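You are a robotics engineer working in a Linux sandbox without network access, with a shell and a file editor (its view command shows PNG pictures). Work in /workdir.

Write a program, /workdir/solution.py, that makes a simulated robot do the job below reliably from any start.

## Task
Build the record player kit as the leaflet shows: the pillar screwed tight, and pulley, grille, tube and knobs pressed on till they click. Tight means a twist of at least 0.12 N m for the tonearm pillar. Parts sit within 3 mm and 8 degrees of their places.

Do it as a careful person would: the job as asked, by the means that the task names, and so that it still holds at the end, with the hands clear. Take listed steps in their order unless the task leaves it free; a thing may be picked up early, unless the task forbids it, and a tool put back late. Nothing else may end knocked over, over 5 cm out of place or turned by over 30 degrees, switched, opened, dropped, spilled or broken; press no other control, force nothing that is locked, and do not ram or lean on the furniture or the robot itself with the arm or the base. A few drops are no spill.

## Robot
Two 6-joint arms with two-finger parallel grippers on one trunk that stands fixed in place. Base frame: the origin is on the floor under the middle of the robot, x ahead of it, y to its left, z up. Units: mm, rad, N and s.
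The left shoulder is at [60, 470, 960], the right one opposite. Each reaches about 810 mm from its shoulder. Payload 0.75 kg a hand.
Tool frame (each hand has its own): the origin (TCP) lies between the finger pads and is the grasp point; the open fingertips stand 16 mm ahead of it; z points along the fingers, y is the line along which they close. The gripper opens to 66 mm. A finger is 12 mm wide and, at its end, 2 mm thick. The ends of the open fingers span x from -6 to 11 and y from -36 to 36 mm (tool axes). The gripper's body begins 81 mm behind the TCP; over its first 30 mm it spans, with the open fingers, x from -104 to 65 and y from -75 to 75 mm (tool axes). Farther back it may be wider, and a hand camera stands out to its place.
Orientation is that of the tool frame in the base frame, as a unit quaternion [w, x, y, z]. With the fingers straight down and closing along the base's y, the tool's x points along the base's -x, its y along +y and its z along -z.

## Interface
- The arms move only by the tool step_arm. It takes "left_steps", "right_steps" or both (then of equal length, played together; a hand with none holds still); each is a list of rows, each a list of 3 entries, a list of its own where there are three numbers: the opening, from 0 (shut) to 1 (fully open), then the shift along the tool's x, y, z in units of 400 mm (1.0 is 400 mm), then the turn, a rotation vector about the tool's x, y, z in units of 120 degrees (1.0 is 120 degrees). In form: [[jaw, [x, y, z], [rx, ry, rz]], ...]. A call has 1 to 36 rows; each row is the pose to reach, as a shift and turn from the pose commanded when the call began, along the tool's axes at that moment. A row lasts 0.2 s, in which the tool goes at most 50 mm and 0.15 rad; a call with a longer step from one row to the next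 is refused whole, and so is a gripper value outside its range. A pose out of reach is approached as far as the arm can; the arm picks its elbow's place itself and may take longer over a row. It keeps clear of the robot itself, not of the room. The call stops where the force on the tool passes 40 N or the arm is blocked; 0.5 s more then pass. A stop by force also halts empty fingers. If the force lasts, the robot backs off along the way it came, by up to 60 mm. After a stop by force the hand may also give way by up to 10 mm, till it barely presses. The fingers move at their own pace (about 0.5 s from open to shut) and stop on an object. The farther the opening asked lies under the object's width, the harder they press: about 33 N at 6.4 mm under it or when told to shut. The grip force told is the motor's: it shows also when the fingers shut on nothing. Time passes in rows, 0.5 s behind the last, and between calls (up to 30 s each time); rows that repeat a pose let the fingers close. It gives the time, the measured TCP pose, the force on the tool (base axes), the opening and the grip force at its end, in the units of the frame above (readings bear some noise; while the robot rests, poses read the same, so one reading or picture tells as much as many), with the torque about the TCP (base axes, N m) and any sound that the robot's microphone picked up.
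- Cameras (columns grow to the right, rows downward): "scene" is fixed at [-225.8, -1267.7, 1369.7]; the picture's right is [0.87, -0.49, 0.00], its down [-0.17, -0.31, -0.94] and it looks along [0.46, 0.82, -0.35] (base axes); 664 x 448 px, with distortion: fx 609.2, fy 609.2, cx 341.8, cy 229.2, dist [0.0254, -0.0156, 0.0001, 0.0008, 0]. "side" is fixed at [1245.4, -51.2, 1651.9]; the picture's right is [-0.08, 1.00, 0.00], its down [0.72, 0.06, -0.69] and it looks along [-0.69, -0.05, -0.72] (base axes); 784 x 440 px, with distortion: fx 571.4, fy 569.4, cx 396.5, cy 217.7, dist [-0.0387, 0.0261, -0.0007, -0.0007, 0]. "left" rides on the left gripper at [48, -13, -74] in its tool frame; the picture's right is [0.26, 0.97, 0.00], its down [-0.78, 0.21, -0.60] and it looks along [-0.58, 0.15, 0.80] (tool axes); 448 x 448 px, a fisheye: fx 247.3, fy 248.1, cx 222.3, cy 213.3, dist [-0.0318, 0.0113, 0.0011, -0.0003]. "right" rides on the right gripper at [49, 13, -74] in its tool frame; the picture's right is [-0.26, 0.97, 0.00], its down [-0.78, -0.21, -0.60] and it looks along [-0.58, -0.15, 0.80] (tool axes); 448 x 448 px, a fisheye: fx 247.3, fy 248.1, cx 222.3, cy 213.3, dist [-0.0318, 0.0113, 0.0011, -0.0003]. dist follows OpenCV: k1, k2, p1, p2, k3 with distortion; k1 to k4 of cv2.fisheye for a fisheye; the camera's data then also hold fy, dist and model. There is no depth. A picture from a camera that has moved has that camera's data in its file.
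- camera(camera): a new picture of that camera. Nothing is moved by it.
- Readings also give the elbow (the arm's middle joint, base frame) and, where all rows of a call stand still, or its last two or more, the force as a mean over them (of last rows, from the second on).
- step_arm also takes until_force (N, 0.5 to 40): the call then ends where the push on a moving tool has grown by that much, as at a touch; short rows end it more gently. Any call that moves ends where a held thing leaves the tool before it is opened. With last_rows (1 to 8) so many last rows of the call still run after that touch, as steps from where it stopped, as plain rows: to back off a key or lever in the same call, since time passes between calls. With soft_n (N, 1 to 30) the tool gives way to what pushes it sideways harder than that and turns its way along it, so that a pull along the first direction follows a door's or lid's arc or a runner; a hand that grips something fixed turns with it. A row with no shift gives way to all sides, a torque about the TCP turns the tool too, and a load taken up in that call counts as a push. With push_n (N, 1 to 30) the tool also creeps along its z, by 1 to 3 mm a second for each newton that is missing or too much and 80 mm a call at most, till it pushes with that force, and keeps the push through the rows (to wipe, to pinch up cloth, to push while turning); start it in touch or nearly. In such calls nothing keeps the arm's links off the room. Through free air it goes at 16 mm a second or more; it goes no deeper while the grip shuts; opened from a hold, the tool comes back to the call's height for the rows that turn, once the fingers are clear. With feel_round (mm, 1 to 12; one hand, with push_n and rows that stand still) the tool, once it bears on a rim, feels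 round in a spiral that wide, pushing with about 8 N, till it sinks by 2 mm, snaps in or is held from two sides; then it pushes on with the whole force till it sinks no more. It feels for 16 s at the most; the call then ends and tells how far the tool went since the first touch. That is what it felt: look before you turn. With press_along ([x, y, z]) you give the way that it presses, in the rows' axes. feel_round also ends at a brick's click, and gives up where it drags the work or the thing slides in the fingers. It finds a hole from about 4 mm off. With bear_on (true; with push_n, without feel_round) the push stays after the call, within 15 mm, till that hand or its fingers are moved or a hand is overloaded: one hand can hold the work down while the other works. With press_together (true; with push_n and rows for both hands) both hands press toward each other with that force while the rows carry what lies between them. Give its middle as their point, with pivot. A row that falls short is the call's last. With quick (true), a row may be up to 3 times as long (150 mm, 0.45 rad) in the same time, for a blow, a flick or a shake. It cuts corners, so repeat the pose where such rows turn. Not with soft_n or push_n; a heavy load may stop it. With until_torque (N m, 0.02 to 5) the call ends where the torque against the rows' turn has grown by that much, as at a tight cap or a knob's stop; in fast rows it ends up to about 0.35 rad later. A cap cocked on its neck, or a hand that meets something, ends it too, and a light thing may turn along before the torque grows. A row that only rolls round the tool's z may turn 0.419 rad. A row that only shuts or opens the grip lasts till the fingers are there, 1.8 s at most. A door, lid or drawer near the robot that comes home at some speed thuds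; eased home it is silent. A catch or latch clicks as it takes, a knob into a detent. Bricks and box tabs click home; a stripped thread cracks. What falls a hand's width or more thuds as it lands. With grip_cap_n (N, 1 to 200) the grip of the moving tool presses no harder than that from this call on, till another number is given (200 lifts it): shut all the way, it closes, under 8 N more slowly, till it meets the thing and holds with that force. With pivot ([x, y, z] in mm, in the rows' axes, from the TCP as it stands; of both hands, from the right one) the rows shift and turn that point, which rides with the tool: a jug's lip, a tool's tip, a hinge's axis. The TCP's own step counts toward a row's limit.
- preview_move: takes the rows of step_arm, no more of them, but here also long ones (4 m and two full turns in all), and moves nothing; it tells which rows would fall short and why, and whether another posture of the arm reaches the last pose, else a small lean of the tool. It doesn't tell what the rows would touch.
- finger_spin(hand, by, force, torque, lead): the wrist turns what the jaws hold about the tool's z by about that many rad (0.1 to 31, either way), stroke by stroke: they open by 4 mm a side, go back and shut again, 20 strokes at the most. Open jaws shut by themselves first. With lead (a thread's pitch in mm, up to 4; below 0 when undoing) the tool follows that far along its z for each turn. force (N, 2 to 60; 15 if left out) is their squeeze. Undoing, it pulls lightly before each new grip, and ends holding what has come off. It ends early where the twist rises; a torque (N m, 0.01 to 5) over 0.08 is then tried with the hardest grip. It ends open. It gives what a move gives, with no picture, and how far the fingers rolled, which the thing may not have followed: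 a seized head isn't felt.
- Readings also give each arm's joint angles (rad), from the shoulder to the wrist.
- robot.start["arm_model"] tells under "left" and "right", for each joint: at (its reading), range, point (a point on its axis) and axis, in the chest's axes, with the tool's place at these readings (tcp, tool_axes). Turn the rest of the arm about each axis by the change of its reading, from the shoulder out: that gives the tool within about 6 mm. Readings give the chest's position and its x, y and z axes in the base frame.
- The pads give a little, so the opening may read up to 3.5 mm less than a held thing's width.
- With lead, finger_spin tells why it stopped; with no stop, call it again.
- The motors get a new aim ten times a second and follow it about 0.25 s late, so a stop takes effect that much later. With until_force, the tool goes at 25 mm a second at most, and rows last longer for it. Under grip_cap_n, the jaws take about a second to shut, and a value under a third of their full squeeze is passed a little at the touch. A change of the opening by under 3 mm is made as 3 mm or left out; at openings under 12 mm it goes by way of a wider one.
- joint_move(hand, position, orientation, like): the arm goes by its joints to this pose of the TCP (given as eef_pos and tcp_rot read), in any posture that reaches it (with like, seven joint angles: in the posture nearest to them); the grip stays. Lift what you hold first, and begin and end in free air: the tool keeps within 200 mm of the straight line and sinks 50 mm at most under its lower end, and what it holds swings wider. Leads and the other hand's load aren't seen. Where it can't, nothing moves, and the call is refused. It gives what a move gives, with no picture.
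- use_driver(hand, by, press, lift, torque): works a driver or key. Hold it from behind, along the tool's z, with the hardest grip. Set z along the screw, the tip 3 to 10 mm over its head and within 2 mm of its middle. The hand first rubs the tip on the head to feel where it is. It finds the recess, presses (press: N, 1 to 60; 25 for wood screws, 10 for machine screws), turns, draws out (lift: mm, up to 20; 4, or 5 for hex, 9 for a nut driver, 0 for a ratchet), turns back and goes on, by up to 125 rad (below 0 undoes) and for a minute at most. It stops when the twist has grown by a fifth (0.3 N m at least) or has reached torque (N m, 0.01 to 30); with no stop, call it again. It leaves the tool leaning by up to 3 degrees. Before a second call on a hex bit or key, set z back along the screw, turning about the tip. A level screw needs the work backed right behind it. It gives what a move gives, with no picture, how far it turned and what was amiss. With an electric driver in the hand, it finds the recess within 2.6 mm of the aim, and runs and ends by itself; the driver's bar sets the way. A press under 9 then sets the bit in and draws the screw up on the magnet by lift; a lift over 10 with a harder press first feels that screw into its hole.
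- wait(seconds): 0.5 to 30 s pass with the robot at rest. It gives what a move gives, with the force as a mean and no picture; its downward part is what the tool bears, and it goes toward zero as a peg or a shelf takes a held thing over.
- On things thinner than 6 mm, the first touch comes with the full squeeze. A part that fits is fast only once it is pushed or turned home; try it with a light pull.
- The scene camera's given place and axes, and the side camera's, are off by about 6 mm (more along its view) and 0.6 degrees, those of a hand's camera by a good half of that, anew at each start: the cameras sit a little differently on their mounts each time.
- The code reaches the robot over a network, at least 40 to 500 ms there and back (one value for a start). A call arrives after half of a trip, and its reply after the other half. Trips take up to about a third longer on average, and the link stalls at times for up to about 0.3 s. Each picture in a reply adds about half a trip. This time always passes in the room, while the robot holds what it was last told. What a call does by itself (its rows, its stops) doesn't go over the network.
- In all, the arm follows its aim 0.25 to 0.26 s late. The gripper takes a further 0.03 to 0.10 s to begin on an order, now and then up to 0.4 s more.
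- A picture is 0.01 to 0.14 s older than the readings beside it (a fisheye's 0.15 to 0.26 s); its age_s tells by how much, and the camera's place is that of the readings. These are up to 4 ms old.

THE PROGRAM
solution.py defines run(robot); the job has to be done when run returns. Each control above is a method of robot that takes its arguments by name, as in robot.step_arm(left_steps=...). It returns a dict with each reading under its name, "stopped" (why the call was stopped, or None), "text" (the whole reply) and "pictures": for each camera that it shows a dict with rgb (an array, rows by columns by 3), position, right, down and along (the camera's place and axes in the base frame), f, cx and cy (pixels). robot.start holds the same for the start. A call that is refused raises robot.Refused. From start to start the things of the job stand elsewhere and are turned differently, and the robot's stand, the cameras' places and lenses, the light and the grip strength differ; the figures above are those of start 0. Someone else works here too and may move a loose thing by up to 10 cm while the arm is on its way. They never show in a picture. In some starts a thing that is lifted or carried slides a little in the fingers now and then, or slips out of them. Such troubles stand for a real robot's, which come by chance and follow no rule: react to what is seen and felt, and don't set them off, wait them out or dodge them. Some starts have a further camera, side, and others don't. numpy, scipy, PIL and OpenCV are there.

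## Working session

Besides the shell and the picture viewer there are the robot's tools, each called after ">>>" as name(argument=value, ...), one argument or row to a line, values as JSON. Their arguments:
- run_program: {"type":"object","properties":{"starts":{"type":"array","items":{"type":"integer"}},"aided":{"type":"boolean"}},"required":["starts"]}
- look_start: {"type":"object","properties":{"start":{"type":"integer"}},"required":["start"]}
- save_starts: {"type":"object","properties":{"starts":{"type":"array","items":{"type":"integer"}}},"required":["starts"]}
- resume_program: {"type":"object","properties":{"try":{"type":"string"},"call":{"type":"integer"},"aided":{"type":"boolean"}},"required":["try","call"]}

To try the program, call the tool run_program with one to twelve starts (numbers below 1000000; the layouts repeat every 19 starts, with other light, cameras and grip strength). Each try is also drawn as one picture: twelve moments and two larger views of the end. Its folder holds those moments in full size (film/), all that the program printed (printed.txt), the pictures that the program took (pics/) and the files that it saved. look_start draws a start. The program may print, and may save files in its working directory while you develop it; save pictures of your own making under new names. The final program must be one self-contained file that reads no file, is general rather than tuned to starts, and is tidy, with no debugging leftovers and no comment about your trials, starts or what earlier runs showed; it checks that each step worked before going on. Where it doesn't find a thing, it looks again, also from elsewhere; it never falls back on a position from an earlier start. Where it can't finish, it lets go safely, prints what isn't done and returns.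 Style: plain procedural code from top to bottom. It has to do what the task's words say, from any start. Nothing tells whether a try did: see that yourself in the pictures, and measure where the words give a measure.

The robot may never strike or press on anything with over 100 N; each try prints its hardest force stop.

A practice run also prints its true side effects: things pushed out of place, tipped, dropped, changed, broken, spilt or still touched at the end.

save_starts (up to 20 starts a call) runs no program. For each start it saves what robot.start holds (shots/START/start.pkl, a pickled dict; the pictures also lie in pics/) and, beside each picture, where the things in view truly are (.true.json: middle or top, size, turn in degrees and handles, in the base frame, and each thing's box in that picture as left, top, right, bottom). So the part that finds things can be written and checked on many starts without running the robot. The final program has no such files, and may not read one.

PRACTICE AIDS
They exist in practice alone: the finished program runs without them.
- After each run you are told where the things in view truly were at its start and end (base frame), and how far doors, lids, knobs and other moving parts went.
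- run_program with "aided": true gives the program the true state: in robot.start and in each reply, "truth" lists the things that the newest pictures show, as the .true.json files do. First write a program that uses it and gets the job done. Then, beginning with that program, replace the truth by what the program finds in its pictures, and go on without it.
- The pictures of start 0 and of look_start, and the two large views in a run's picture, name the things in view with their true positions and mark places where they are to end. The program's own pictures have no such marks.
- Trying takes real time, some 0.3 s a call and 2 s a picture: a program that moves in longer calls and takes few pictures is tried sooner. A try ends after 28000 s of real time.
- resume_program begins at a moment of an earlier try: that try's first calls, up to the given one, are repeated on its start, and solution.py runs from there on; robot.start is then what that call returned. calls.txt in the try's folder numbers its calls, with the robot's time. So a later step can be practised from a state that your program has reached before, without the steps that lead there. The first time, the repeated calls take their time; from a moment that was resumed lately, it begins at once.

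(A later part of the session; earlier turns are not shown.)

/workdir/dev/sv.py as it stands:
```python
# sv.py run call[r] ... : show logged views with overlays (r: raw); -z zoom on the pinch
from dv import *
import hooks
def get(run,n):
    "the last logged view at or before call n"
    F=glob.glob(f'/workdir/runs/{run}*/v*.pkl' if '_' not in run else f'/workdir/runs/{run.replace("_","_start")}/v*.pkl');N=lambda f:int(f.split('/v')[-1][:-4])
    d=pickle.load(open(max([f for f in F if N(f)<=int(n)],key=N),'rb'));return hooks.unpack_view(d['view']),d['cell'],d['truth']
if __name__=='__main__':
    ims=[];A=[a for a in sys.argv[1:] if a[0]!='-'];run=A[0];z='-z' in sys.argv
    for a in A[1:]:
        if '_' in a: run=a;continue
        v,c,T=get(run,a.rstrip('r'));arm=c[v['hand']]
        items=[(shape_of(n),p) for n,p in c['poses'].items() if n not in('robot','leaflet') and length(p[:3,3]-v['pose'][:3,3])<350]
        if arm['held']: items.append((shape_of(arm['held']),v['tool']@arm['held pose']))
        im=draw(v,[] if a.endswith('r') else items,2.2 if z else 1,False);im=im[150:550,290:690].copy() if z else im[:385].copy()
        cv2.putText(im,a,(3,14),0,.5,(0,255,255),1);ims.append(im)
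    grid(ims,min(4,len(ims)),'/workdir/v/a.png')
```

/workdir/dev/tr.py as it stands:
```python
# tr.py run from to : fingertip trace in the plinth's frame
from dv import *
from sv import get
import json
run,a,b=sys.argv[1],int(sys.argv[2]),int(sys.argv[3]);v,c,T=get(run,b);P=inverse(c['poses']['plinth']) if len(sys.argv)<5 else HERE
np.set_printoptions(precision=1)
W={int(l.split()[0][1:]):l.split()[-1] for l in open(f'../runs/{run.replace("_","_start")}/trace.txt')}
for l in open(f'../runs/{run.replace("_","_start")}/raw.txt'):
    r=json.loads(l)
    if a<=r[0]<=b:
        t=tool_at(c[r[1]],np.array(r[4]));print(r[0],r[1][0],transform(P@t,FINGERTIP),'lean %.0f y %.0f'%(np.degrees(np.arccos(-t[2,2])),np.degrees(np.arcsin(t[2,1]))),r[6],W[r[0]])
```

```bash
cd /workdir && cat dev/lg.sh; grep -h "spot cartridge\|examine cartridge" runs/055_start17117/log.txt runs/050_start11417/log.txt | grep -v NOT | head -4; dev/lg.sh 055_17117 1205 1230; dev/lg.sh 050_11417 1221 1240; cd dev; export OMP_NUM_THREADS=1; python3 tr.py 055_17117 1208 1222 | cut -c1-200; ls ../runs/055_start17117/v12[01]*; ls ../runs/050_start11417/v12[23]*
```

```text
#!/bin/bash
# lg.sh run_start [from [to]] : compact log
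f=/workdir/runs/${1/_/_start}/log.txt
awk -v a=${2:-0} -v b=${3:-99999} '{if(match($0,/^  #[0-9]+/))n=substr($0,4,RLENGTH-3)+0; if(n>=a&&n<=b)print}' $f | grep -v "^==" | grep -v "spot.*true off \[ *-\?[0-9]\. *-\?[0-9]\. *-\?[0-9]\.\]\|spot knob . at" | cut -c1-170 | sed 's/^ *//; s/  */ /g; s/\[ /[/g; s/ | row 2 ([a-z]* hand)//; s/\. / /g; s/\.\]/]/g; s/plan_//; s/reach_in //; s/true off/off/' | awk '/ (pick|inspect|slide|candidates|locate_plinth) |^Setback/{printf "\n"} {printf "%s; ",$0} END{print ""}'
  #140 spot cartridge at [ 718. -315.  750.] t74 true off [-3.  5.  0.] t73
  #141 spot cartridge at [ 718. -315.  750.] t74 true off [-3.  5.  0.] t73
  #1222 spot cartridge at [ 725. -321.  748.] t74 true off [-3.  5. -0.] t74
  #1285 spot cartridge at [ 277. -310.  748.] t75 true off [-4.  3. -0.] t74

#1212 inspect tonearm 0.43 at [54.5 8.9 50.8] err [0.5 -0.2 0.1] TRUE [54.2 8.4 52 ] tilt 0; 
#1222 inspect counterweight 0.54 at [55 89 50.7] err [0.1 0.2 1.2] TRUE [55.6 88.7 52 ] tilt 8; 
#1222 pick cartridge right w24/43 pitch 22 lean 52 cost 9.0 at [718 -315 750] t74 off [-3 5 0] t73; 
Setback: the fingers missed the cartridge; 

#1222 pick cartridge right w24/43 pitch 105 lean 31 cost 7.4 at [725 -321 748] t74 off [-3 5 -0] t74; #1235 grasp seen 0.46 miss [0.3 0 -0.1] width 27.6; 
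Setback: the cartridge is not held as it should be; #1240 held 0.03 moved [0.1 -0 -0.3] w 27.4 tilt 74/80; 
1208 r [-50.  -34.8  95.7] lean 39 y 35 [-1.0, -6.3, 0.6] 65.5
1210 r [103.4 -69.  110.6] lean 13 y -13 [2.4, 4.7, -1.1] 65.5
1211 r [103.4 -69.1 110.5] lean 13 y -13 [1.9, 3.9, -0.8] 65.5
1213 r [ 71.8 108.5 102.1] lean 27 y 15 [-4.1, -2.9, 0.5] 65.5
1214 r [ 71.9 109.2 102. ] lean 27 y 15 [-2.9, -2.4, -0.4] 65.5
1216 r [ 50.3 127.  114.2] lean 31 y 9 [-9.7, -5.9, -0.4] 65.5
1218 r [ 50.3 126.4 115.8] lean 31 y 9 [-7.1, -5.0, -1.9] 65.5
1220 r [ 41.4  60.7 104.3] lean 26 y 26 [3.7, 6.9, -2.0] 65.5
1221 r [ 41.4  60.6 104.3] lean 26 y 26 [4.2, 7.1, -1.7] 65.5
../runs/055_start17117/v1206.pkl
../runs/055_start17117/v1209.pkl
../runs/055_start17117/v121.pkl
../runs/055_start17117/v1212.pkl
../runs/055_start17117/v1215.pkl
../runs/055_start17117/v1219.pkl
../runs/050_start11417/v122.pkl
../runs/050_start11417/v1222.pkl
../runs/050_start11417/v1225.pkl
```

```bash
cd /workdir/dev; export OMP_NUM_THREADS=1; grep -E "^#12(2[3-9]|3[0-9]) " ../runs/055_start17117/trace.txt | sed 's/daim.*F/F/' | tr '\n' ';'; rm -f ../v/a.png; cat sv.py | head -30; ls ../runs/055_start17117/v12[23]*; python3 sv.py 055_17117 1225 -z
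```

```text
#1223 r n35 F [-0.6, -1.2, 3.2] w 65.5;#1224 r n1 F [1.6, 2.2, 2.0] w 65.5;#1226 r n4 F [-8.7, -5.2, 2.9] w 51.6;#1227 r n1 F [-6.4, -3.6, 3.0] w 51.6;#1228 r n1 F [-9.2, -4.1, 3.5] w 51.6;#1229 r n1 F [-8.8, -4.3, 2.4] w 51.6;#1230 r n1 F [-8.4, -3.3, 3.0] w 51.6;#1231 r n1 F [-8.8, -3.9, 3.5] w 51.6;#1232 r n1 F [-10.2, -3.6, 3.4] w 51.6;#1233 r n1 F [-8.7, -2.7, 3.5] w 51.6;#1234 r n2 F [-0.5, 0.7, 0.7] w 0.0;#1235 r n2 F [3.6, 2.4, 0.1] w 10.1;#1236 r n6 F [9.9, 4.4, -4.0] w 10.1;#1237 r n18 F [-0.4, -0.8, 2.3] w 65.8;#1239 r n1 F [-0.3, 2.4, 0.1] w 65.8;# sv.py run call[r] ... : show logged views with overlays (r: raw); -z zoom on the pinch
from dv import *
import hooks
def get(run,n):
    "the last logged view at or before call n"
    F=glob.glob(f'/workdir/runs/{run}*/v*.pkl' if '_' not in run else f'/workdir/runs/{run.replace("_","_start")}/v*.pkl');N=lambda f:int(f.split('/v')[-1][:-4])
    d=pickle.load(open(max([f for f in F if N(f)<=int(n)],key=N),'rb'));return hooks.unpack_view(d['view']),d['cell'],d['truth']
if __name__=='__main__':
    ims=[];A=[a for a in sys.argv[1:] if a[0]!='-'];run=A[0];z='-z' in sys.argv
    for a in A[1:]:
        if '_' in a: run=a;continue
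        v,c,T=get(run,a.rstrip('r'));arm=c[v['hand']]
        items=[(shape_of(n),p) for n,p in c['poses'].items() if n not in('robot','leaflet') and length(p[:3,3]-v['pose'][:3,3])<350]
        if arm['held']: items.append((shape_of(arm['held']),v['tool']@arm['held pose']))
        im=draw(v,[] if a.endswith('r') else items,2.2 if z else 1,False);im=im[150:550,290:690].copy() if z else im[:385].copy()
        cv2.putText(im,a,(3,14),0,.5,(0,255,255),1);ims.append(im)
    grid(ims,min(4,len(ims)),'/workdir/v/a.png')
../runs/055_start17117/v1222.pkl
../runs/055_start17117/v1225.pkl
```

```bash
cd /workdir/dev; export OMP_NUM_THREADS=1; rm -f ../v/a.png; python3 sv.py 055_17117 1225 050_11417 1225 1240r -z; grep -h "plan_pick" ../runs/05[025]*/log.txt | grep -vE "w([0-9]+)/\1 " | sed 's/ \+/ /g' | cut -c1-110
```

```text
 #1142 plan_pick tube left w22/28 pitch 180 lean 79 cost inf at [675. -55. 755.] t101 true off [-3. -2. -1.] t
 #1172 plan_pick cartridge right w24/43 pitch 22 lean 52 cost 8.8 at [ 718. -315. 750.] t74 true off [-3. 5. 0
 #1222 plan_pick cartridge right w24/43 pitch 105 lean 31 cost 7.4 at [ 725. -321. 748.] t74 true off [-3. 5. 
 #1007 plan_pick cartridge right w24/30 pitch 120 lean 45 cost 12.6 at [ 744. -314. 748.] t75 true off [-4. -4
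 #1549 plan_pick tube left w22/28 pitch 180 lean 89 cost inf at [ 799. -254. 751.] t91 true off [0. 3. 0.] t92
 #1596 plan_pick tube left w22/28 pitch 180 lean 89 cost inf at [ 798. -254. 751.] t91 true off [1. 3. 0.] t92
 #1677 plan_pick tube left w22/28 pitch 180 lean 88 cost inf at [ 799. -254. 751.] t92 true off [-0. 3. -0.] t
 #1759 plan_pick tube left w22/28 pitch 180 lean 89 cost inf at [ 798. -254. 751.] t91 true off [1. 3. 0.] t92
 #1839 plan_pick tube left w22/28 pitch 180 lean 89 cost inf at [ 799. -254. 752.] t91 true off [ 0. 3. -1.] t
 #1921 plan_pick tube left w22/28 pitch 180 lean 89 cost inf at [ 799. -254. 751.] t91 true off [-0. 3. 0.] t9
 #2122 plan_pick tube left w22/28 pitch 180 lean 89 cost inf at [ 799. -254. 751.] t91 true off [0. 3. 0.] t92
 #1695 plan_pick cartridge right w24/30 pitch 128 lean 52 cost 17.0 at [ 744. -315. 748.] t75 true off [-4. -3
 #1222 plan_pick cartridge right w24/43 pitch 22 lean 52 cost 9.0 at [ 718. -315. 750.] t74 true off [-3. 5. 0
```

View /workdir/v/a.png

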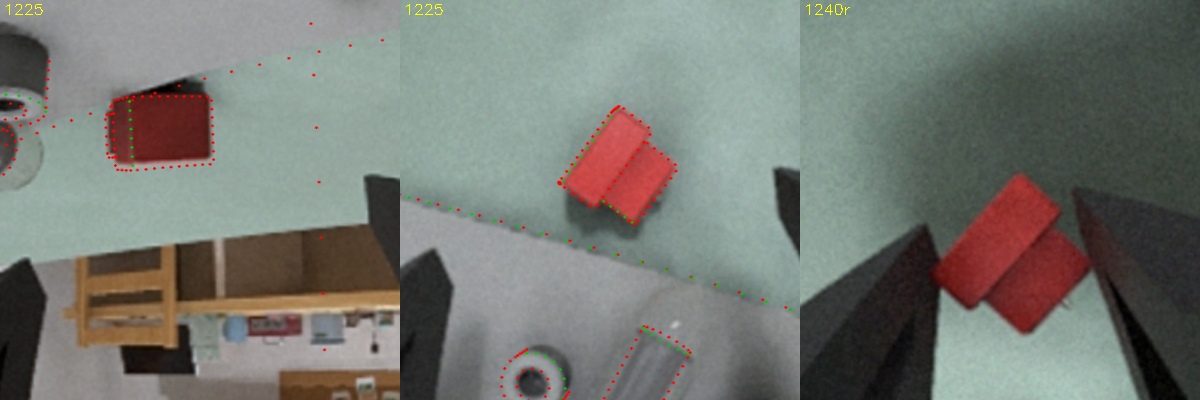

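```bash
cd /workdir && ls && cat dev/pdrop dev/until && wc -l src/* && ls runs && df -h . | tail -1
```

```text
__pycache__
build.sh
dev
ed.py
pics
rect.py
runs
shots
solution.py
src
src_039
src_043
src_044
src_045
src_046
src_051
src_052
start0
up.py
v
0.5
none
   315 src/10_arm.py
   139 src/20_shapes.py
   135 src/25_kit.py
   229 src/30_vision.py
    89 src/40_calibration.py
   260 src/45_finding.py
   196 src/50_moving.py
   236 src/60_planning.py
   485 src/70_handling.py
   216 src/90_run.py
  2300 total
046_start9500
046_start9503
046_start9504
046_start9506
046_start9507
046_start9508
046_start9512
046_start9514
046_start9517
046_start9518
050_start11400
050_start11403
050_start11404
050_start11406
050_start11407
050_start11408
050_start11412
050_start11414
050_start11417
050_start11418
052_start13301
052_start13302
052_start13304
052_start13305
052_start13309
052_start13310
052_start13311
052_start13313
052_start13315
052_start13316
053_start15200
053_start15203
053_start15204
053_start15206
053_start15207
053_start15208
053_start15209
053_start15212
053_start15214
053_start15216
053_start15217
053_start15218
055_start17100
055_start17102
055_start17103
055_start17106
055_start17109
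055_start17113
055_start17117
055_start17118
/dev/vda        252G   19G   63G  24% /
```

```bash
cd /workdir && cat src/60_planning.py
```

```text
# ---------------------------------------------------------------- planning grasps

PINCH_DEPTHS = {7: 0, 11.5: 0.15, 14: 0.7, 15.5: 2}     # tool z at which a part may be pinched, and how poor that is
SPARE = 9.0                                              # by how much the fingers open beyond a part's width
STANDOFF = 45.0                                          # how far the tool stands back before it reaches for a part
REGRASP = 2.5                                            # what it costs to put a part down and take it anew
TOP_HEAVY = ("hub", "rest", "pillar", "cartridge", "tube")    # parts that don't stand upright on the table
WEBS = np.array([(-78.5, -16.9, 0.624, 36), (-136, -36, 0, 31), (141, 72, 0, 24), (112, 101, np.pi / 2, 24)])
WEB_SPAN = 44.0    # the plinth is held by a web beside a hole: its place, the heading across it, and its width


def spins_of(name, seated=False):
    """The turns about its own axis that make no difference to a part."""
    count = 24 if KIT[name]["round"] or (seated and name == "platter") else 1 if name == "tonearm" else 2
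    return turn("z", np.arange(count) * 2 * np.pi / count)


def levelled(name, pose):
    """The same pose of a round part, spun so that its y is level."""
    return pose @ turn("z", heading(pose[2, :2])) if KIT[name]["round"] else pose


def holds_of(name):
    """The ways to hold a part: the tool's poses in its frame, the widths, and how poor each way is."""
    pitches, solids, found = turn("y", np.pi - np.radians(np.arange(-180, 180, 7.5))), shape_of(name)["solids"], []
    for (frame, width), (depth, cost) in itertools.product(KIT[name]["grips"], PINCH_DEPTHS.items()):
        holds = frame @ pitches @ shift(-0.5 if name == "pillar" else -PINCH[0], 0, -depth)
        if name == "platter":
            holds = holds[(holds[:, 2, 2] < -0.75) & (depth < 15)]
        else:
            holds = holds[clearance(solids, holds, hand_points(width + 2), 1) > 0]
        cost += 0.1 * (frame is not KIT[name]["grips"][0][0]) + 1.5 * (width < 10)
        found += [(hold, width, cost + 12 * hold[2, 0] ** 2 * (name == "platter")) for hold in holds]
    return map(np.array, zip(*found))


def awkwardness(cell, hand, tools, widths, without):
    """How awkward each tool pose is with the fingers round a width; infinite where it is out of reach or blocked.
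    The open fingers may rest on the floor. Poses like one that has just failed count as awkward too."""
    arm, solids = cell[hand], obstacles(cell, without)
    if "tonearm" in cell["fitted"].keys() - without:
        solids = np.concatenate([solids, placed(SHAPES["under the tonearm"]["solids"], cell["poses"]["tonearm"])])
    floors, costs = solids["half"][:, 0] == 150, np.full(tools.shape[:-2], np.inf)
    for width in np.unique(widths):
        good = (tools[..., 2, 2] < -0.45) & (widths == width)
        for back in (0, STANDOFF):
            good[good] = within_limits(joints_for(arm, tools[good] @ shift(0, 0, -back)))
        poses, joints = tools[good], joints_for(arm, tools[good])
        spread, tips = hand_points(min(width + SPARE, JAW_OPEN)), finger_sections(np.array([15.9, 8]), width).reshape(-1, 3)
        spread_height, tip_height, body_height = (
            np.minimum(clearance(solids[floors], poses, points, 12), transform(poses, points)[..., 2].min(1) - TABLE)
            for points in (spread[spread[:, 2] > 0], tips, spread[spread[:, 2] < -35]))
        room = np.minimum.reduce([clearance(solids[~floors], poses, np.vstack([spread, tips]), 6), body_height - 4,
                                  clearance(solids[~floors], poses, spread[spread[:, 2] < -60], 14) - 8])
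        costs[good] = (np.where((room > -1) & (tip_height > -0.3), 3 * (1 - room / 6) ** 2, np.inf)
                       + 0.3 * np.maximum(1.5 - spread_height, 0) + np.arccos(-poses[:, 2, 2].clip(-1, 1)) ** 2
                       + 2 * np.maximum(0.6 - joints[:, 2], 0) + np.maximum(0.6 - joints[:, 4], 0) + 0.005 * joints[:, 5] ** 4
                       + np.interp(joints[:, 1], [1.1, 1.15, 1.2], [0, 0.3, 2]))
    for failed in cell["failed"]:
        costs += 1.5 * np.exp(-np.sum(((tools - failed) / [0.42, 0.42, 0.42, 120]) ** 2, (-1, -2)))
    return costs


def skewed_width(width, skew):
    """How wide a part is for fingers that meet it askew."""
    return np.minimum(width / np.cos(skew) + 14 * abs(np.tan(skew)), JAW_OPEN - SPARE)


def grasp_costs(cell, hand, name, pose, holds, widths, skew=0.0):
    """The tool poses that take a part in each hold, by hold and spin, and their costs."""
    pinches = levelled(name, pose) @ spins_of(name) @ holds[:, None] @ shift(*PINCH)
    tools = make_pose((turn("z", skew) @ pinches)[..., :3, :3], pinches[..., :3, 3]) @ shift(*-PINCH)
    return tools, awkwardness(cell, hand, tools, skewed_width(widths, skew)[:, None], (name,))


def seat_of(cell, name):
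    return cell["poses"][KIT[name]["parent"]] @ KIT[name]["seat"]


def crossing_cost(cell, hand):
    """How bad it is that a hand at the tonearm's head reaches past the other one at its hub."""
    past = KIT["cartridge"]["seat"][1, 3] * cell["poses"]["plinth"][1, 1] * -np.sign(cell[hand]["shoulder"][1, 3])
    return np.inf if past > 45 else max(past, 0) ** 2 / 300


def seating_costs(cell, hand, name, holds, widths):
    """The tool poses that seat a part in each hold, by hold and spin, and their costs. The camera should look
    along the way in, and the part may be let go before the last bit of that way."""
    seat, kit = seat_of(cell, name), KIT[name]
    seats, outward = seat @ spins_of(name, seated=True), seat[:3, 2]
    if kit["reversible"]:
        seats = np.vstack([seats, flipped(name, seats)])
    if name == "platter":    # its bore is so wide that it goes on at a tilt too
        seats = np.vstack(seats @ turn("x", [[0], [-0.07], [0.07], [-0.14], [0.14]]))
    tools = seats @ holds[:, None]
    stations = [min(kit["depth"] - 6.5, 7)] if outward[2] > 0.5 else [0, 25, 50]
    costs = np.max([awkwardness(cell, hand, offset(tools, gap * outward), widths[:, None], (name,)) for gap in stations], 0)
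    costs += 100 * (1 - (seats[:, :3, 2] @ outward) ** 2)
    slant = np.arccos(unit(tools[..., :3, :3] @ cell[hand]["mount"][:3, 3]) @ outward)
    if name == "cartridge":    # the other hand needs room to hold the tonearm down
        hub, toward_tail = cell["poses"]["tonearm"][:3, 3], cell["poses"]["tonearm"][:3, 1]
        toward_helper = unit((cell[OTHER[hand]]["shoulder"][:3, 3] - hub) * [1, 1, 0])
        wrist, housing = transform(tools, (-20, 0, -110)) - hub, transform(tools, (-100, 0, -110)) - hub
        costs += crossing_cost(cell, hand)
        costs += np.maximum(wrist @ toward_helper - 30, 0) ** 2 / 1500 + np.maximum(housing @ toward_tail + 70, 0) ** 2 / 1000
    return tools, costs + (2 if outward[2] > 0.5 else 0.3) * np.maximum(slant - 0.6, 0) ** 2


def free_place(cell, hands, name):
    """A place on a free patch of the table, well within the reach of these hands."""
    places = FIELD[::4, ::4].reshape(-1, 3)
    places = places[over_table(cell, places, 130)]
    away = np.max([length((places - cell[hand]["shoulder"][:3, 3])[:, :2]) for hand in hands], 0)
    room = np.minimum(gaps(obstacles(cell, (name,)), places).min(0), 110)
    return places[(room - np.abs(away - 430) / 4 - np.maximum(away - 660, 0)).argmax()]


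def staging_poses(name, place, tilts=None):
    """Poses in which a part may be put down at a place: those in which it rests, unless other tilts are given."""
    kit = KIT[name]
    tilts = [tilt for tilt in kit["tilts"] if tilt > 0 or name not in TOP_HEAVY] if tilts is None else tilts
    poses = [turn("z", yaw) @ turn("y", tilt) @ turn("z", spin) for tilt in tilts
             for spin in kit["spins"][:2 if np.sin(tilt) > 0.1 else 1]
             for yaw in spaced(0, 2 * np.pi, 0.8 if np.sin(tilt) > 0.1 or not kit["round"] else 7)]
    return set_down(name, np.array(poses), place, TABLE)


def plan_route(cell, name, holds, widths, poor, left):
    """For each hand the cost that is left from each hold to the seat if stops may lie on the way, and these stops.
    A stop is a pose on the table with the cost that is left from there."""
    poses = np.vstack([staging_poses(name, free_place(cell, hands, name)) for hands in (HANDS[:1], HANDS[1:], HANDS)])
    grasps = {hand: np.array([grasp_costs(cell, hand, name, pose, holds, widths)[1].min(1) for pose in poses]) for hand in HANDS}
    for _ in range(3):
        onward = REGRASP + np.min([grasps[hand] + poor + left[hand] for hand in HANDS], (0, 2))
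        left = {hand: np.minimum(left[hand], (grasps[hand] + onward[:, None]).min(0)) for hand in HANDS}
    return left, list(zip(poses, onward))


def plan_tumble(cell, name, holds, widths):
    """The same for a part that can't be turned over from one resting pose to the next. It is let go as near
    upright as may be, and topples."""
    poses = np.vstack([staging_poses(name, free_place(cell, (hand,), name), np.radians(range(70, 131, 10))) for hand in HANDS])
    onward = 20 * (1 - poses[:, 2, 2])
    left = {hand: np.min([grasp_costs(cell, hand, name, pose, holds, widths)[1].min(1) + cost for pose, cost in zip(poses, onward)], 0)
            for hand in HANDS}
    return left, list(zip(poses, onward))


def best_grasp(cell, name, holds, widths, onward):
    """The best way to take a part from where it lies, given each hand's costs from each hold onward. A part
    that allows no proper grasp is met askew, so that it turns as the fingers shut."""
    for skews in ((0,), (-0.35, 0.35, -0.7, 0.7, -1, 1)):
        ways = list(itertools.product(HANDS, skews))
        tools, costs = map(np.array, zip(*[grasp_costs(cell, hand, name, cell["poses"][name], holds, widths, skew) for hand, skew in ways]))
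        costs += np.array([onward[hand] + 2 * abs(skew) for hand, skew in ways])[..., None]
        way, hold, spin = np.unravel_index(costs.argmin(), costs.shape)
        if np.isfinite(costs.min()):
            break
    hand, skew = ways[way]
    return {"hand": hand, "tool": tools[way, hold, spin], "hold": holds[hold], "width": widths[hold],
            "span": skewed_width(widths[hold], skew), "cost": costs.min()}


def plan_pick(cell, name):
    """The best way to take a part so that it gets to its seat, straight away or by way of stops."""
    holds, widths, poor = holds_of(name)
    left, stops = {hand: seating_costs(cell, hand, name, holds, widths)[1].min(1) for hand in HANDS}, []
    if name == "platter":    # it may swing square to the fingers
        left = {hand: np.maximum(costs, costs[poor.argmin()]) for hand, costs in left.items()}
    plan = best_grasp(cell, name, holds, widths, {hand: poor + left[hand] for hand in HANDS})
    if plan["cost"] > REGRASP + 1 or plan["span"] > plan["width"]:
        left, stops = plan_route(cell, name, holds, widths, poor, left)
        plan = best_grasp(cell, name, holds, widths, {hand: poor + left[hand] for hand in HANDS})
    if np.isinf(plan["cost"]) and cell["poses"][name][2, 2] < -0.5:
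        left, stops = plan_tumble(cell, name, holds, widths)
        plan = best_grasp(cell, name, holds, widths, {hand: poor + left[hand] for hand in HANDS})
    return dict(plan, stops=stops)


def plan_put(cell, hand, stops):
    """The pose in which to leave the held part, and whether that is its seat or only a stop on the way."""
    arm = cell[hand]
    name, holds, widths = arm["held"], inverse(arm["held pose"])[None], np.array([arm["grip"]])
    ways = [seating_costs(cell, hand, name, holds, widths)]
    for pose, onward in stops:
        tools, costs = grasp_costs(cell, hand, name, pose, holds, widths)
        ways.append((tools, costs + onward))
    best = np.argmin([costs.min() for _, costs in ways])
    tools, costs = ways[best]
    if np.isinf(costs.min()):
        raise Setback(f"the {name} can't reach its seat as it is held")
    return tools[0, costs.argmin()] @ arm["held pose"], best == 0


def plan_way(cell):
    """Poses through which to slide the plinth so that the hands reach the seats from above, and the parts in that way."""
    poses, plinth = cell["poses"], cell["poses"]["plinth"]
    rim = np.vstack([outline(150, 110, 16, 8)[0] - drop * UP for drop in (5, 20, 36)])
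    seats = {"plinth": plinth}
    for name, kit in KIT.items():
        seats[name] = seats[kit["parent"]] @ kit["seat"]
    carriers = {name: nearest_hand(cell, poses.get(name, seats[name])[:3, 3]) for name in KIT}
    needs = [(name, hand, 530, 0.01) for name, hand in carriers.items()] + [("platter", carriers["platter"], 575, 0.05)]
    needs += [("pillar", hand, 620, 0.05) for hand in HANDS] + [("pillar", nearest_hand(cell, seats["pillar"][:3, 3]), 550, 0.2)]
    goals = (FIELD[15:80:3, 90:210:4].reshape(-1, 3) - plinth[:3, 3]) * [1, 1, 0]
    strain = length(goals) / 10 + sum(weight * np.maximum(length((goals + (seats[name] - cell[hand]["shoulder"])[:3, 3])[:, :2]) - easy, 0) ** 2
                                      for name, hand, easy, weight in needs)
    solids = obstacles(cell, ("plinth", *KIT))
    least = min(clearance(solids, plinth[None], rim, 14)[0] - 2, 12)
    for goal, bend in itertools.product(goals[np.argsort(strain)], (0, 0.5, -0.2)):
        corners = np.array([0 * UP, goal * [0.5, bend / 2, 0], goal * [1, bend, 0], goal])
        path = offset(plinth, np.vstack([corners[:1]] + [np.linspace(start, end, int(np.ceil(length(end - start) / 30)) + 1)[1:]
                                                         for start, end in zip(corners, corners[1:])]))
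        if clearance(solids, path[-1:], rim, 14)[0] > 12 and clearance(solids, path, rim, 14).min() > least:
            rooms = {name: clearance(placed(shape_of(name)["solids"], poses[name]), path, rim, 14)
                     for name in KIT if name in poses and name not in cell["fitted"]}
            return path, [name for name, room in rooms.items() if room.min() < min(room[0] - 2, 8)]
    return plinth[None], []


def plan_slide(cell, stands):
    """The hand that slides the plinth, its tool's pose in the plinth's frame, the width of the web that it
    holds, and as many of the plinth's poses as it reaches."""
    webs, leans, spins, rolls = np.reshape(np.meshgrid(range(len(WEBS)), np.arange(-0.9, 0.91, 0.1), [0, np.pi], np.arange(-0.3, 0.31, 0.06)), (4, -1))
    x, y, across, widths = WEBS[webs.astype(int)].T
    holds = tool_pose(np.c_[x, y, 0 * x - 4], across + np.pi / 2, leans, spins, rolls) @ shift(*-PINCH)
    way = unit(transform(inverse(stands[0]), stands[-1, :3, 3]))
    costs = np.array([awkwardness(cell, hand, stands[:, None] @ holds, np.array([WEB_SPAN]), ("plinth",)) for hand in HANDS])
    costs = (np.maximum.accumulate(costs, 1) + 3 * leans ** 2 + 10 * rolls ** 2 + np.abs(x * way[1] - y * way[0]) / 60
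             - 0.25 * np.arange(len(stands))[:, None])
    if np.isinf(costs.min()):
        raise Setback("the plinth's holes are out of reach")
    side, last, hold = np.unravel_index(costs.argmin(), costs.shape)
    return HANDS[side], holds[hold], widths[hold], stands[:last + 1]
```

```bash
cd /workdir && cat src/25_kit.py src/90_run.py
```

```text
# ---------------------------------------------------------------- the kit

TABLE, TRAY_HEIGHT, PLINTH_HEIGHT = 740.0, 6.0, 40.0
TRAYS = ("left tray", "right tray")
FLIP, ALONG_Y, ACROSS = turn("x", np.pi), turn("x", -np.pi / 2), turn("z", np.pi / 2)
HOLES = {"motor": (13.4, -105, -36), "bush": (9.4, -55, 0), "pillar": (4.3, 55, 62),
         "speaker": (13.5, 112, 72), "tube": (7.4, 112, 5)}    # radius and place in the plinth's top
POST, REST_SLOT, KNOB_SHAFTS = shift(-92, -17.3, 0), shift(55, -28, 0), (shift(117, -40, 0), shift(117, -84, 0))
LEAFLET_PAGE = turn("y", -1.045) @ shift(153, 0, 0)


def tray(rings, *others):
    """A tray with its holders. A ring is given by its place, radius and height."""
    return join(block(GREY, 150, 125, -TRAY_HEIGHT, 0, corner=12), *others,
                *[rod(GREY, radius, 0, height, shift(x, y, 0)) for x, y, radius, height in rings],
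                *[bore(GREY, radius - 4, x, y, height) for x, y, radius, height in rings])


def ring(finish, radius, inner, height, bevel):
    return join(rod(finish, radius, 0, height, bevel=bevel), bore(finish, inner, 0, 0, height), bore(finish, inner, 0, 0, 0, FLIP))


SHAPES = {
    "plinth": join(
        plain(block(SKY, 150, 110, 8 - PLINTH_HEIGHT, 0, corner=16)), patch(SKY, 149, 109, 15.5, HERE),
        mark(SKY, 7.4, 5.4, 0, REST_SLOT, -1), *[bore(SKY, *hole, 0) for hole in HOLES.values()],
        plain(rod(METAL, 6, 0, 12, POST)), plain(rod(METAL, 2.5, 12, 24, POST)),
        *[plain(rod(METAL, radius, 0, top, shaft)) for shaft in KNOB_SHAFTS for radius, top in ((6.6, 3), (3, 14))]),
    "left tray": tray([(-110, 85, 13, 19), (-110, 0, 8.7, 21), (-110, -85, 17, 21)], plain(rod(GREY, 20, 0, 14, shift(50, 0, 0)))),
    "right tray": tray([(114, 30, 8.2, 13), (114, -30, 11, 11), (114, -93, 17.4, 15)],
                       *[block(GREY, 11, 2, 0, 16, shift(39, y, 0)) for y in (-39, -21)],
                       *[plain(block(GREY, 8, 2, 0, 13, shift(39, y, 0))) for y in (21, 39)],
                       *[plain(block(GREY, 5, 2.5, 0, 18, shift(-41, y, 0))) for y in (87, 103)],
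                       plain(rod(GREY, 10, 0, 10, shift(52, 95, 0)))),
    "leaflet": join(plain(block(PAPER, 160, 214, -80, 0, LEAFLET_PAGE)), patch(PAPER, 153, 211, 0, LEAFLET_PAGE)),
    "robot": join(block(DARK, 170, 600, 750, 835)),
    "hand": join(block(DARK, 40, 50, -75, -25), block(DARK, 45, 95, -122, -55), rod(DARK, 65, -260, -100),
                 block(DARK, 112, 46, -160, -60, shift(-25, 0, 0))),
    "under the tonearm": join(block(DARK, 18, 72, -90, 0, shift(0, -86, 0))),
    "motor": join(rod(BLUE, 15, 0, 9, bevel=1), rod(METAL, 11.9, -19.6, 0), rod(METAL, 1.8, 9, 21.4)),
    "bush": join(ring(BRASS, 14, 4.7, 9, 0.6), rod(BRASS, 7.9, -18, 0), bore(BRASS, 4.7, 0, 0, 18, FLIP)),
    "idler": ring(RED, 15, 3.2, 11, 1),
    "pulley": ring(BRASS, 7, 2.6, 14, 1),
    "hub": join(rod(CREAM, 25, 0, 16, bevel=0.5), rod(METAL, 3.4, -20, 0), rod(METAL, 3.4, 16, 38), rod(METAL, 2, 38, 40)),
    "platter": join(rod(DARK, 84.5, 0, 10), bore(DARK, 15.6, 36, 0, 10), bore(DARK, 15.6, -36, 0, 10), bore(DARK, 4.8, 0, 0, 10)),
    "adapter": ring(YELLOW, 19, 4.1, 11, 1.6),
    "rest": join(block(DARK, 9, 7, 0, 47), block(DARK, 6, 4, -14, 0),
                 *[block(DARK, 2.2, 7, 47, 56, shift(x, 0, 0)) for x in (-6.8, 6.8)]),
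    "pillar": join(rod(METAL, 11.5, 0, 43, bevel=1), rod(METAL, 2.5, -11.5, 0), rod(METAL, 2, 43, 58)),
    "tonearm": join(
        rod(DARK, 11, -8, 8), bore(DARK, 3.5, 0, 0, 8), rod(METAL, 3.8, -121, -11, ALONG_Y),
        rod(DARK, 7, 15, 18, ALONG_Y), rod(METAL, 3.7, 11, 44, ALONG_Y),
        block(DARK, 10.6, 14.5, -3, 3, shift(0, -135.5, 0), 3), mark(DARK, 6.5, 9.3, 0, shift(0, -136, 3), -1)),
    "counterweight": ring(STEEL, 12, 4.5, 18, 1.5),
    "cartridge": join(block(RED, 9, 11.8, 0, 10), block(RED, 6, 9, -11, 0), plain(rod(METAL, 0.6, -14, -11))),
    "tube": join(rod(DARK, 11, 0, 12), rod(DARK, 5.9, -10, 0), rod(METAL, 6.5, 12, 38), rod(GLASS, 10, 12, 55)),
    "speaker": join(rod(DARK, 21, 0, 9, bevel=1.2), rod(METAL, 12, -14, 0)),
    "grille": join(rod(CREAM, 25, 0, 14, bevel=0.5), bore(CREAM, 22, 0, 0, 0, FLIP)),
    "knob": join(rod(ORANGE, 11, 0, 16), bore(ORANGE, 4, 0, 0, 0, FLIP)),
}


def part(parent, seat, depth, grips, tilts, spins=None, click=False, reversible=False):
    """A part slides down its own z by depth into its seat on its parent. A grip is a frame whose y the
    fingers close along, and a width. On a level floor the part rests at one of its tilts and, unless it
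    is round, at one of its spins. These angles are degrees."""
    grips = [(shift(0, 0, frame) if np.isscalar(frame) else frame, width) for frame, width in grips]
    return {"parent": parent, "seat": seat, "depth": depth, "grips": grips, "tilts": np.radians(tilts),
            "spins": np.radians(spins or [0]), "round": spins is None, "click": click, "reversible": reversible}


def in_hole(name):
    return shift(*HOLES[name][1:], 0)


KIT = {    # in the order of the leaflet
    "motor": part("plinth", in_hole("motor"), 20, [(4.5, 30), (-9, 24)], (0, 81)),
    "bush": part("plinth", in_hole("bush"), 18, [(4.5, 28), (-9, 16)], (0, 71, 180)),
    "pulley": part("motor", shift(0, 0, 10), 11.5, [(7, 14)], (0, 90), click=True),
    "idler": part("plinth", POST @ shift(0, 0, 12), 12, [(5.5, 30)], (0, 90), reversible=True),
    "hub": part("bush", shift(0, 0, 9), 20, [(8, 50), (28, 7), (-11, 7)], (0, 44, 90, 134)),
    "platter": part("hub", shift(0, 0, 16), 24, [(shift(0, 0, 5) @ ACROSS, 43)], (0,), (0, 36, 72, 108, 144)),
    "adapter": part("platter", shift(0, 0, 10), 14, [(5.5, 38)], (0, 90), reversible=True),
    "rest": part("plinth", REST_SLOT, 14, [(34, 14), (shift(0, 0, 40) @ ACROSS, 18)], (0, 90), (0, 90)),
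    "pillar": part("plinth", in_hole("pillar"), 11.5, [(33, 23), (22, 23)], (0, 90)),
    "tonearm": part("pillar", shift(0, 0, 51), 15, [(turn("z", angle), 22) for angle in np.radians([90, -90, 60, -60, 120, -120])]
                    + [(shift(0, -35, 0) @ turn("z", angle), 8) for angle in np.radians([90, -90])], (0,), (0,)),
    "counterweight": part("tonearm", ALONG_Y @ shift(0, 0, 18), 26, [(9, 24)], (0, 90), reversible=True),
    "cartridge": part("tonearm", shift(0, -136, 3), 11, [(shift(0, 0, 5) @ ACROSS, 18), (5, 24)], (0, 74, 180), (0, 90)),
    "tube": part("plinth", in_hole("tube"), 10, [(7, 22), (28, 20)], (0, 91), click=True),
    "speaker": part("plinth", in_hole("speaker"), 14, [(4.5, 42), (-7, 24)], (0, 57, 180)),
    "grille": part("speaker", shift(0, 0, 1), 8, [(7, 50)], (0, 90, 180), click=True),
    "knob 1": part("plinth", KNOB_SHAFTS[0] @ shift(0, 0, 3), 11, [(8, 22)], (0, 90, 180), click=True),
    "knob 2": part("plinth", KNOB_SHAFTS[1] @ shift(0, 0, 3), 11, [(8, 22)], (0, 90, 180), click=True),
}
SEARCH_ORDER = ("platter", "adapter", "idler", "motor", "bush", "knob 1", "knob 2", "cartridge", "hub", "grille",
                "tonearm", "rest", "pulley", "speaker", "tube", "pillar", "counterweight")    # the most distinct first


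# ---------------------------------------------------------------- the gripper

FINGER = np.array([    # sections of a finger: z, least and most x, inner and outer y from the pad
    [15.9, -1.7, 8.5, 0.0, 2.5],
    [0.0, -6.3, 11.5, 0.0, 9.5],
    [-38.0, -20.0, 19.0, 4.0, 28.0],
    [-53.0, -26.0, 27.0, 6.0, 33.0],
    [-75.0, -25.0, 25.0, 0.0, 40.0]])


def finger_sections(heights, width):
    """The corners of both fingers at these tool heights: finger, height, corner, xyz."""
    low, high, inner, outer = (np.interp(-heights, -FINGER[:, 0], column) for column in FINGER.T[1:])
    corners = np.array([(x, y + width / 2, heights) for x, y in ((low, inner), (high, inner), (high, outer), (low, outer))])
    return corners.transpose(2, 0, 1) * np.array([[1, 1, 1], [1, -1, 1]])[:, None, None]


def hand_points(width):
    """Points all over the hand, the denser the nearer they are to the fingertips."""
    corners = finger_sections(np.array([15.9, 11, 5, -2, -10, -19, -29, -40, -53, -65]), width)
    rail = itertools.product((-25, 25), range(-75, 76, 15), (-75, -102))
    housing = [(x, y, z) for y in range(-26, 27, 13)
               for x, z in ((-45, -98), (-64, -98), (-82, -98), (-100, -98), (-109, -110), (-117, -122), (46, -72), (66, -72), (66, -95))]
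    wrist = itertools.product((-35, 35), (-35, 35), (-150, -230))
    return np.vstack([corners.reshape(-1, 3), (corners + np.roll(corners, 1, 2)).reshape(-1, 3) / 2, [*rail, *housing, *wrist]])


def fingertip_shape():
    """The outline that the tips of the open fingers show to their own camera."""
    lines = np.array([[(-1.7, 33, 15.9), (-8, 34.5, -5), (-1, 0, 0)], [(-1.7, 33, 15.9), (8, 33, 15.9), (0, 0, 1)],
                      [(8.4, 35, 15.9), (12.3, 45, -5), (0, 1, 0)]])
    edges = [records(EDGE, HERE, np.linspace(start, end, 10)[1:-1], unit(end - start), out, -UP, UP, True, DARK)
             for start, end, out in np.vstack([lines, lines * [1, -1, 1]])]
    return {"solids": NO_SOLIDS, "edges": np.concatenate(edges)}


# ---------------------------------------------------------------- the job

STEPS = ("survey", "plinth", *KIT)
EXPOSED = {"idler", "hub", "platter", "adapter", "rest", "tube", *SWINGING}    # parts that a knock may unseat
STUCK_AFTER = {"bush": 6, "pillar": 5}    # after so many tries these parts are left as they are, since they don't come out again
PATIENCE = 24                             # how many actions a step may take


def new_cell(robot):
    """All that the program knows."""
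    cell = {
        "robot": robot, "dice": np.random.default_rng(0),
        "views": [], "sightings": [],    # of the survey
        "poses": {"robot": HERE},        # of the things whose places are known
        "last seen": {},                 # places of the other parts
        "fitted": {},                    # poses of the parts on the plinth, in its frame
        "unchecked": set(),              # those of them that need a look
        "at work": None,                 # the part that was last put in or pressed
        "fast": Counter(),               # whether a part has clicked or is tight
        "amiss": {},                     # whether a part was left short of its place
        "failed": [],                    # tool poses that haven't served in the present step
        "done": set(), "searches": Counter(), "pressed": Counter(),
        **{hand: new_arm(robot, hand) for hand in HANDS}}
    note_readings(cell, robot.start)
    return cell


def seek(cell, name):
    """Look for a part round the place where it was last seen, farther afield each time. Whatever else has moved there is found anew."""
    poses, last = cell["poses"], cell["last seen"].get(name)
    cell["searches"][name] += 1
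    if cell["searches"][name] == 1 and last is not None and KIT[name]["parent"] in cell["done"]:
        if name in cell["amiss"] or length((last - middle(name, seat_of(cell, name)))[:2]) < 30 + radius_of(name) / 2:
            set_fitted(cell, name, inverse(poses["plinth"]) @ seat_of(cell, name))
            inspect(cell, name)
            if name in poses:
                return
    views, radius = [], 130 * cell["searches"][name] ** 2
    for hand in HANDS:
        places = np.array([place for place in reachable_field(cell, hand) if nearest_hand(cell, place) == hand
                           and (last is None or length((place - last)[:2]) < radius)])
        if len(places) > 5:
            views += look_over(cell, hand, places, 2 + len(places) // 35)
    for view in best_views(views, poses["plinth"][:3, 3], 130, 1):
        track_plinth(cell, view)
    for tray in TRAYS:
        showing = best_views(views, poses[tray][:3, 3], 120, 4)
        if showing:
            moved_tray = find_furniture(cell, tray, showing, poses[tray][:3, 3])
            if agreement(showing, SHAPES[tray], moved_tray) > 1.3 * agreement(showing, SHAPES[tray], poses[tray]):
                poses[tray] = moved_tray
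    for other in KIT.keys() & poses.keys() - cell["fitted"].keys():
        showing = best_views(views, middle(other, poses[other]), radius_of(other), 3)
        if len(showing) == 3 and not still_there(cell, other, showing):
            forget(cell, other)
    for other in SEARCH_ORDER:
        if other not in poses:
            spot(cell, other, views, LIKELY if cell["searches"][other] < 2 else EXPECTED)


def make_way(cell, name, stands, receivers):
    """Lay a part where the plinth won't pass. A hand that isn't among its receivers lays it where both hands reach it."""
    holds, widths, poor = holds_of(name)
    ahead = dict(cell, poses={**cell["poses"], "plinth 1": stands[len(stands) // 2], "plinth 2": stands[-1]})
    places, onward = {}, {}
    for hand in HANDS:
        places[hand] = free_place(ahead, (hand,), name) if hand in receivers else free_place(cell, HANDS, name)
        laying = [grasp_costs(cell, hand, name, pose, holds, widths)[1] for pose in staging_poses(name, places[hand])]
        onward[hand] = poor + np.min(laying, (0, 2), initial=3) + 10 * (hand not in receivers)
    plan = best_grasp(cell, name, holds, widths, onward)
    pick_up(cell, name, plan)
    put_aside(cell, plan["hand"], places[plan["hand"]])


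def draw_plinth_near(cell):
    """Take the next action that brings the plinth into easy reach. It then covers all of the table that both
    hands reach, so the cartridge must first get to the side of a hand that can fit it."""
    poses, fitters = cell["poses"], [hand for hand in HANDS if np.isfinite(crossing_cost(cell, hand))]
    stands, in_the_way = plan_way(cell)
    lost = [name for name in KIT if name not in poses and cell["searches"][name] < 2]
    if lost:
        seek(cell, lost[0])
    elif "cartridge" in poses and nearest_hand(cell, poses["cartridge"][:3, 3]) not in fitters:
        make_way(cell, "cartridge", stands, fitters)
    elif length((stands[-1] - stands[0])[:3, 3]) < 40 or cell["pressed"]["plinth"] > 4:
        cell["done"].add("plinth")
    elif in_the_way:
        make_way(cell, in_the_way[0], stands, fitters if in_the_way[0] == "cartridge" else HANDS)
    else:
        cell["pressed"]["plinth"] += 1
        slide_plinth(cell, stands)


def carry(cell, name):
    """Take a part to its seat, or to the next stop on the way there."""
    plan = plan_pick(cell, name)
    hand = plan["hand"]
    pick_up(cell, name, plan)
    pose, final = plan_put(cell, hand, plan["stops"])
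    if not final:
        put_down(cell, hand, pose)
    elif name == "cartridge":
        hold_down(cell, hand, pose @ inverse(cell[hand]["held pose"]))
        put_in(cell, hand, pose)
        press(cell, name)
    else:
        put_in(cell, hand, pose)


def drive_home(cell, name):
    """Get a part that stands in its seat the rest of the way in."""
    if name == "pillar":
        screw_tight(cell, name)
    elif name == "counterweight":
        nudge(cell, name, -(seat_error(cell, name)[1] + 1) * seat_of(cell, name)[:3, 2])
    else:
        press(cell, name)


def install(cell, name):
    """Take the next action toward a part's sitting home in its seat."""
    kit, pressed = KIT[name], cell["pressed"][name]
    aside, proud, lean = seat_error(cell, name) if name in cell["fitted"] else (np.inf,) * 3
    entered = aside < 6 and proud < kit["depth"] - 1.5 and lean < 0.3
    if kit["click"] or name == "pillar":
        home = cell["fast"][name] and entered and proud < 2.8
    else:
        home = np.hypot(aside, proud) < 2.8 and lean < 0.12 and proud < (1.3 if name == "bush" and pressed < 4 else 2.8 if pressed else 2)
    if name not in cell["poses"]:
        seek(cell, name)
    elif home and name == "cartridge" and length(swing_error(cell)) > 2.3 and pressed < 4:
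        cell["pressed"][name] += 1
        cell["unchecked"] |= SWINGING
        nudge(cell, name, -swing_error(cell))
    elif home or entered and pressed >= STUCK_AFTER.get(name, np.inf):
        cell["done"].add(name)
        if name not in cell["amiss"]:
            cell["failed"].clear()
        cell["amiss"][name] = not home
        if kit["round"]:
            set_fitted(cell, name, inverse(cell["poses"]["plinth"]) @ seat_of(cell, name) @ shift(0, 0, 0 if home else proud))
        if name == STEPS[-1]:
            cell["unchecked"] |= EXPOSED
    elif name == "pulley" and pressed > 2 * (proud > -0.5) and proud < 1.5 and lean < 0.3:    # it clicks only one way up
        set_fitted(cell, name, flipped(name, cell["fitted"][name]))
    else:
        cell["unchecked"] |= SWINGING if name in SWINGING else {name}
        if entered and pressed < STUCK_AFTER.get(name, 3):
            cell["pressed"][name] += 1
            drive_home(cell, name)
        else:
            carry(cell, name)


def empty_hands(cell):
    """Take both hands off the work, and lay aside what they still hold."""
    ease_off(cell)
    for hand in HANDS:
        arm = cell[hand]
        if arm["held"] and arm["width"] > 2.5:
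            put_aside(cell, hand, free_place(cell, (hand,), arm["held"]))
        elif arm["held"]:
            let_go(cell, hand)


def build(cell):
    """Work through the steps, one action at a time. After a setback the work so far is checked and, if need be, done again."""
    actions, shaken = Counter(), False
    while max(actions.values(), default=0) < PATIENCE:
        covered = {"idler", "hub"} if "platter" in cell["fitted"] else set()
        unchecked = [name for name in KIT if name in cell["fitted"] and name in cell["unchecked"] - covered]
        step = next((step for step in STEPS if step not in cell["done"]), None)
        if not step and not unchecked:
            return
        try:
            empty_hands(cell)
            if shaken and step != "survey":
                locate_plinth(cell, active_hand(cell, cell["poses"]["plinth"][:3, 3]))
                shaken = False
            elif unchecked:
                cell["done"].discard(unchecked[0])
                inspect(cell, unchecked[0])
            else:
                actions[step] += 1
                if step == "survey":
                    survey(cell)
                    cell["done"].add(step)
                elif step == "plinth":
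                    draw_plinth_near(cell)
                else:
                    install(cell, step)
        except (Setback, cell["robot"].Refused) as trouble:
            print("Setback:", trouble)
            actions[step] += 1
            shaken = True
            cell["failed"] += [cell[hand]["tool"] for hand in HANDS if not cell[hand]["parked"]]
            if any(cell[hand]["held"] and floor_at(cell, cell[hand]["tool"][:3, 3]) > TABLE + TRAY_HEIGHT for hand in HANDS):
                cell["unchecked"] |= EXPOSED


def run(robot):
    cell = new_cell(robot)
    try:
        for hand in HANDS:
            jump(cell, hand, park_joints(cell[hand]))
        build(cell)
        empty_hands(cell)
    except (Setback, robot.Refused) as trouble:
        print("Stopped:", trouble)
    for hand in HANDS:
        with contextlib.suppress(Setback, robot.Refused):
            park(cell, hand)
    left = [name for name in KIT if name not in cell["done"] or cell["amiss"][name]]
    print("Not done: " + ", ".join(left) if left else "The record player is built.")
```

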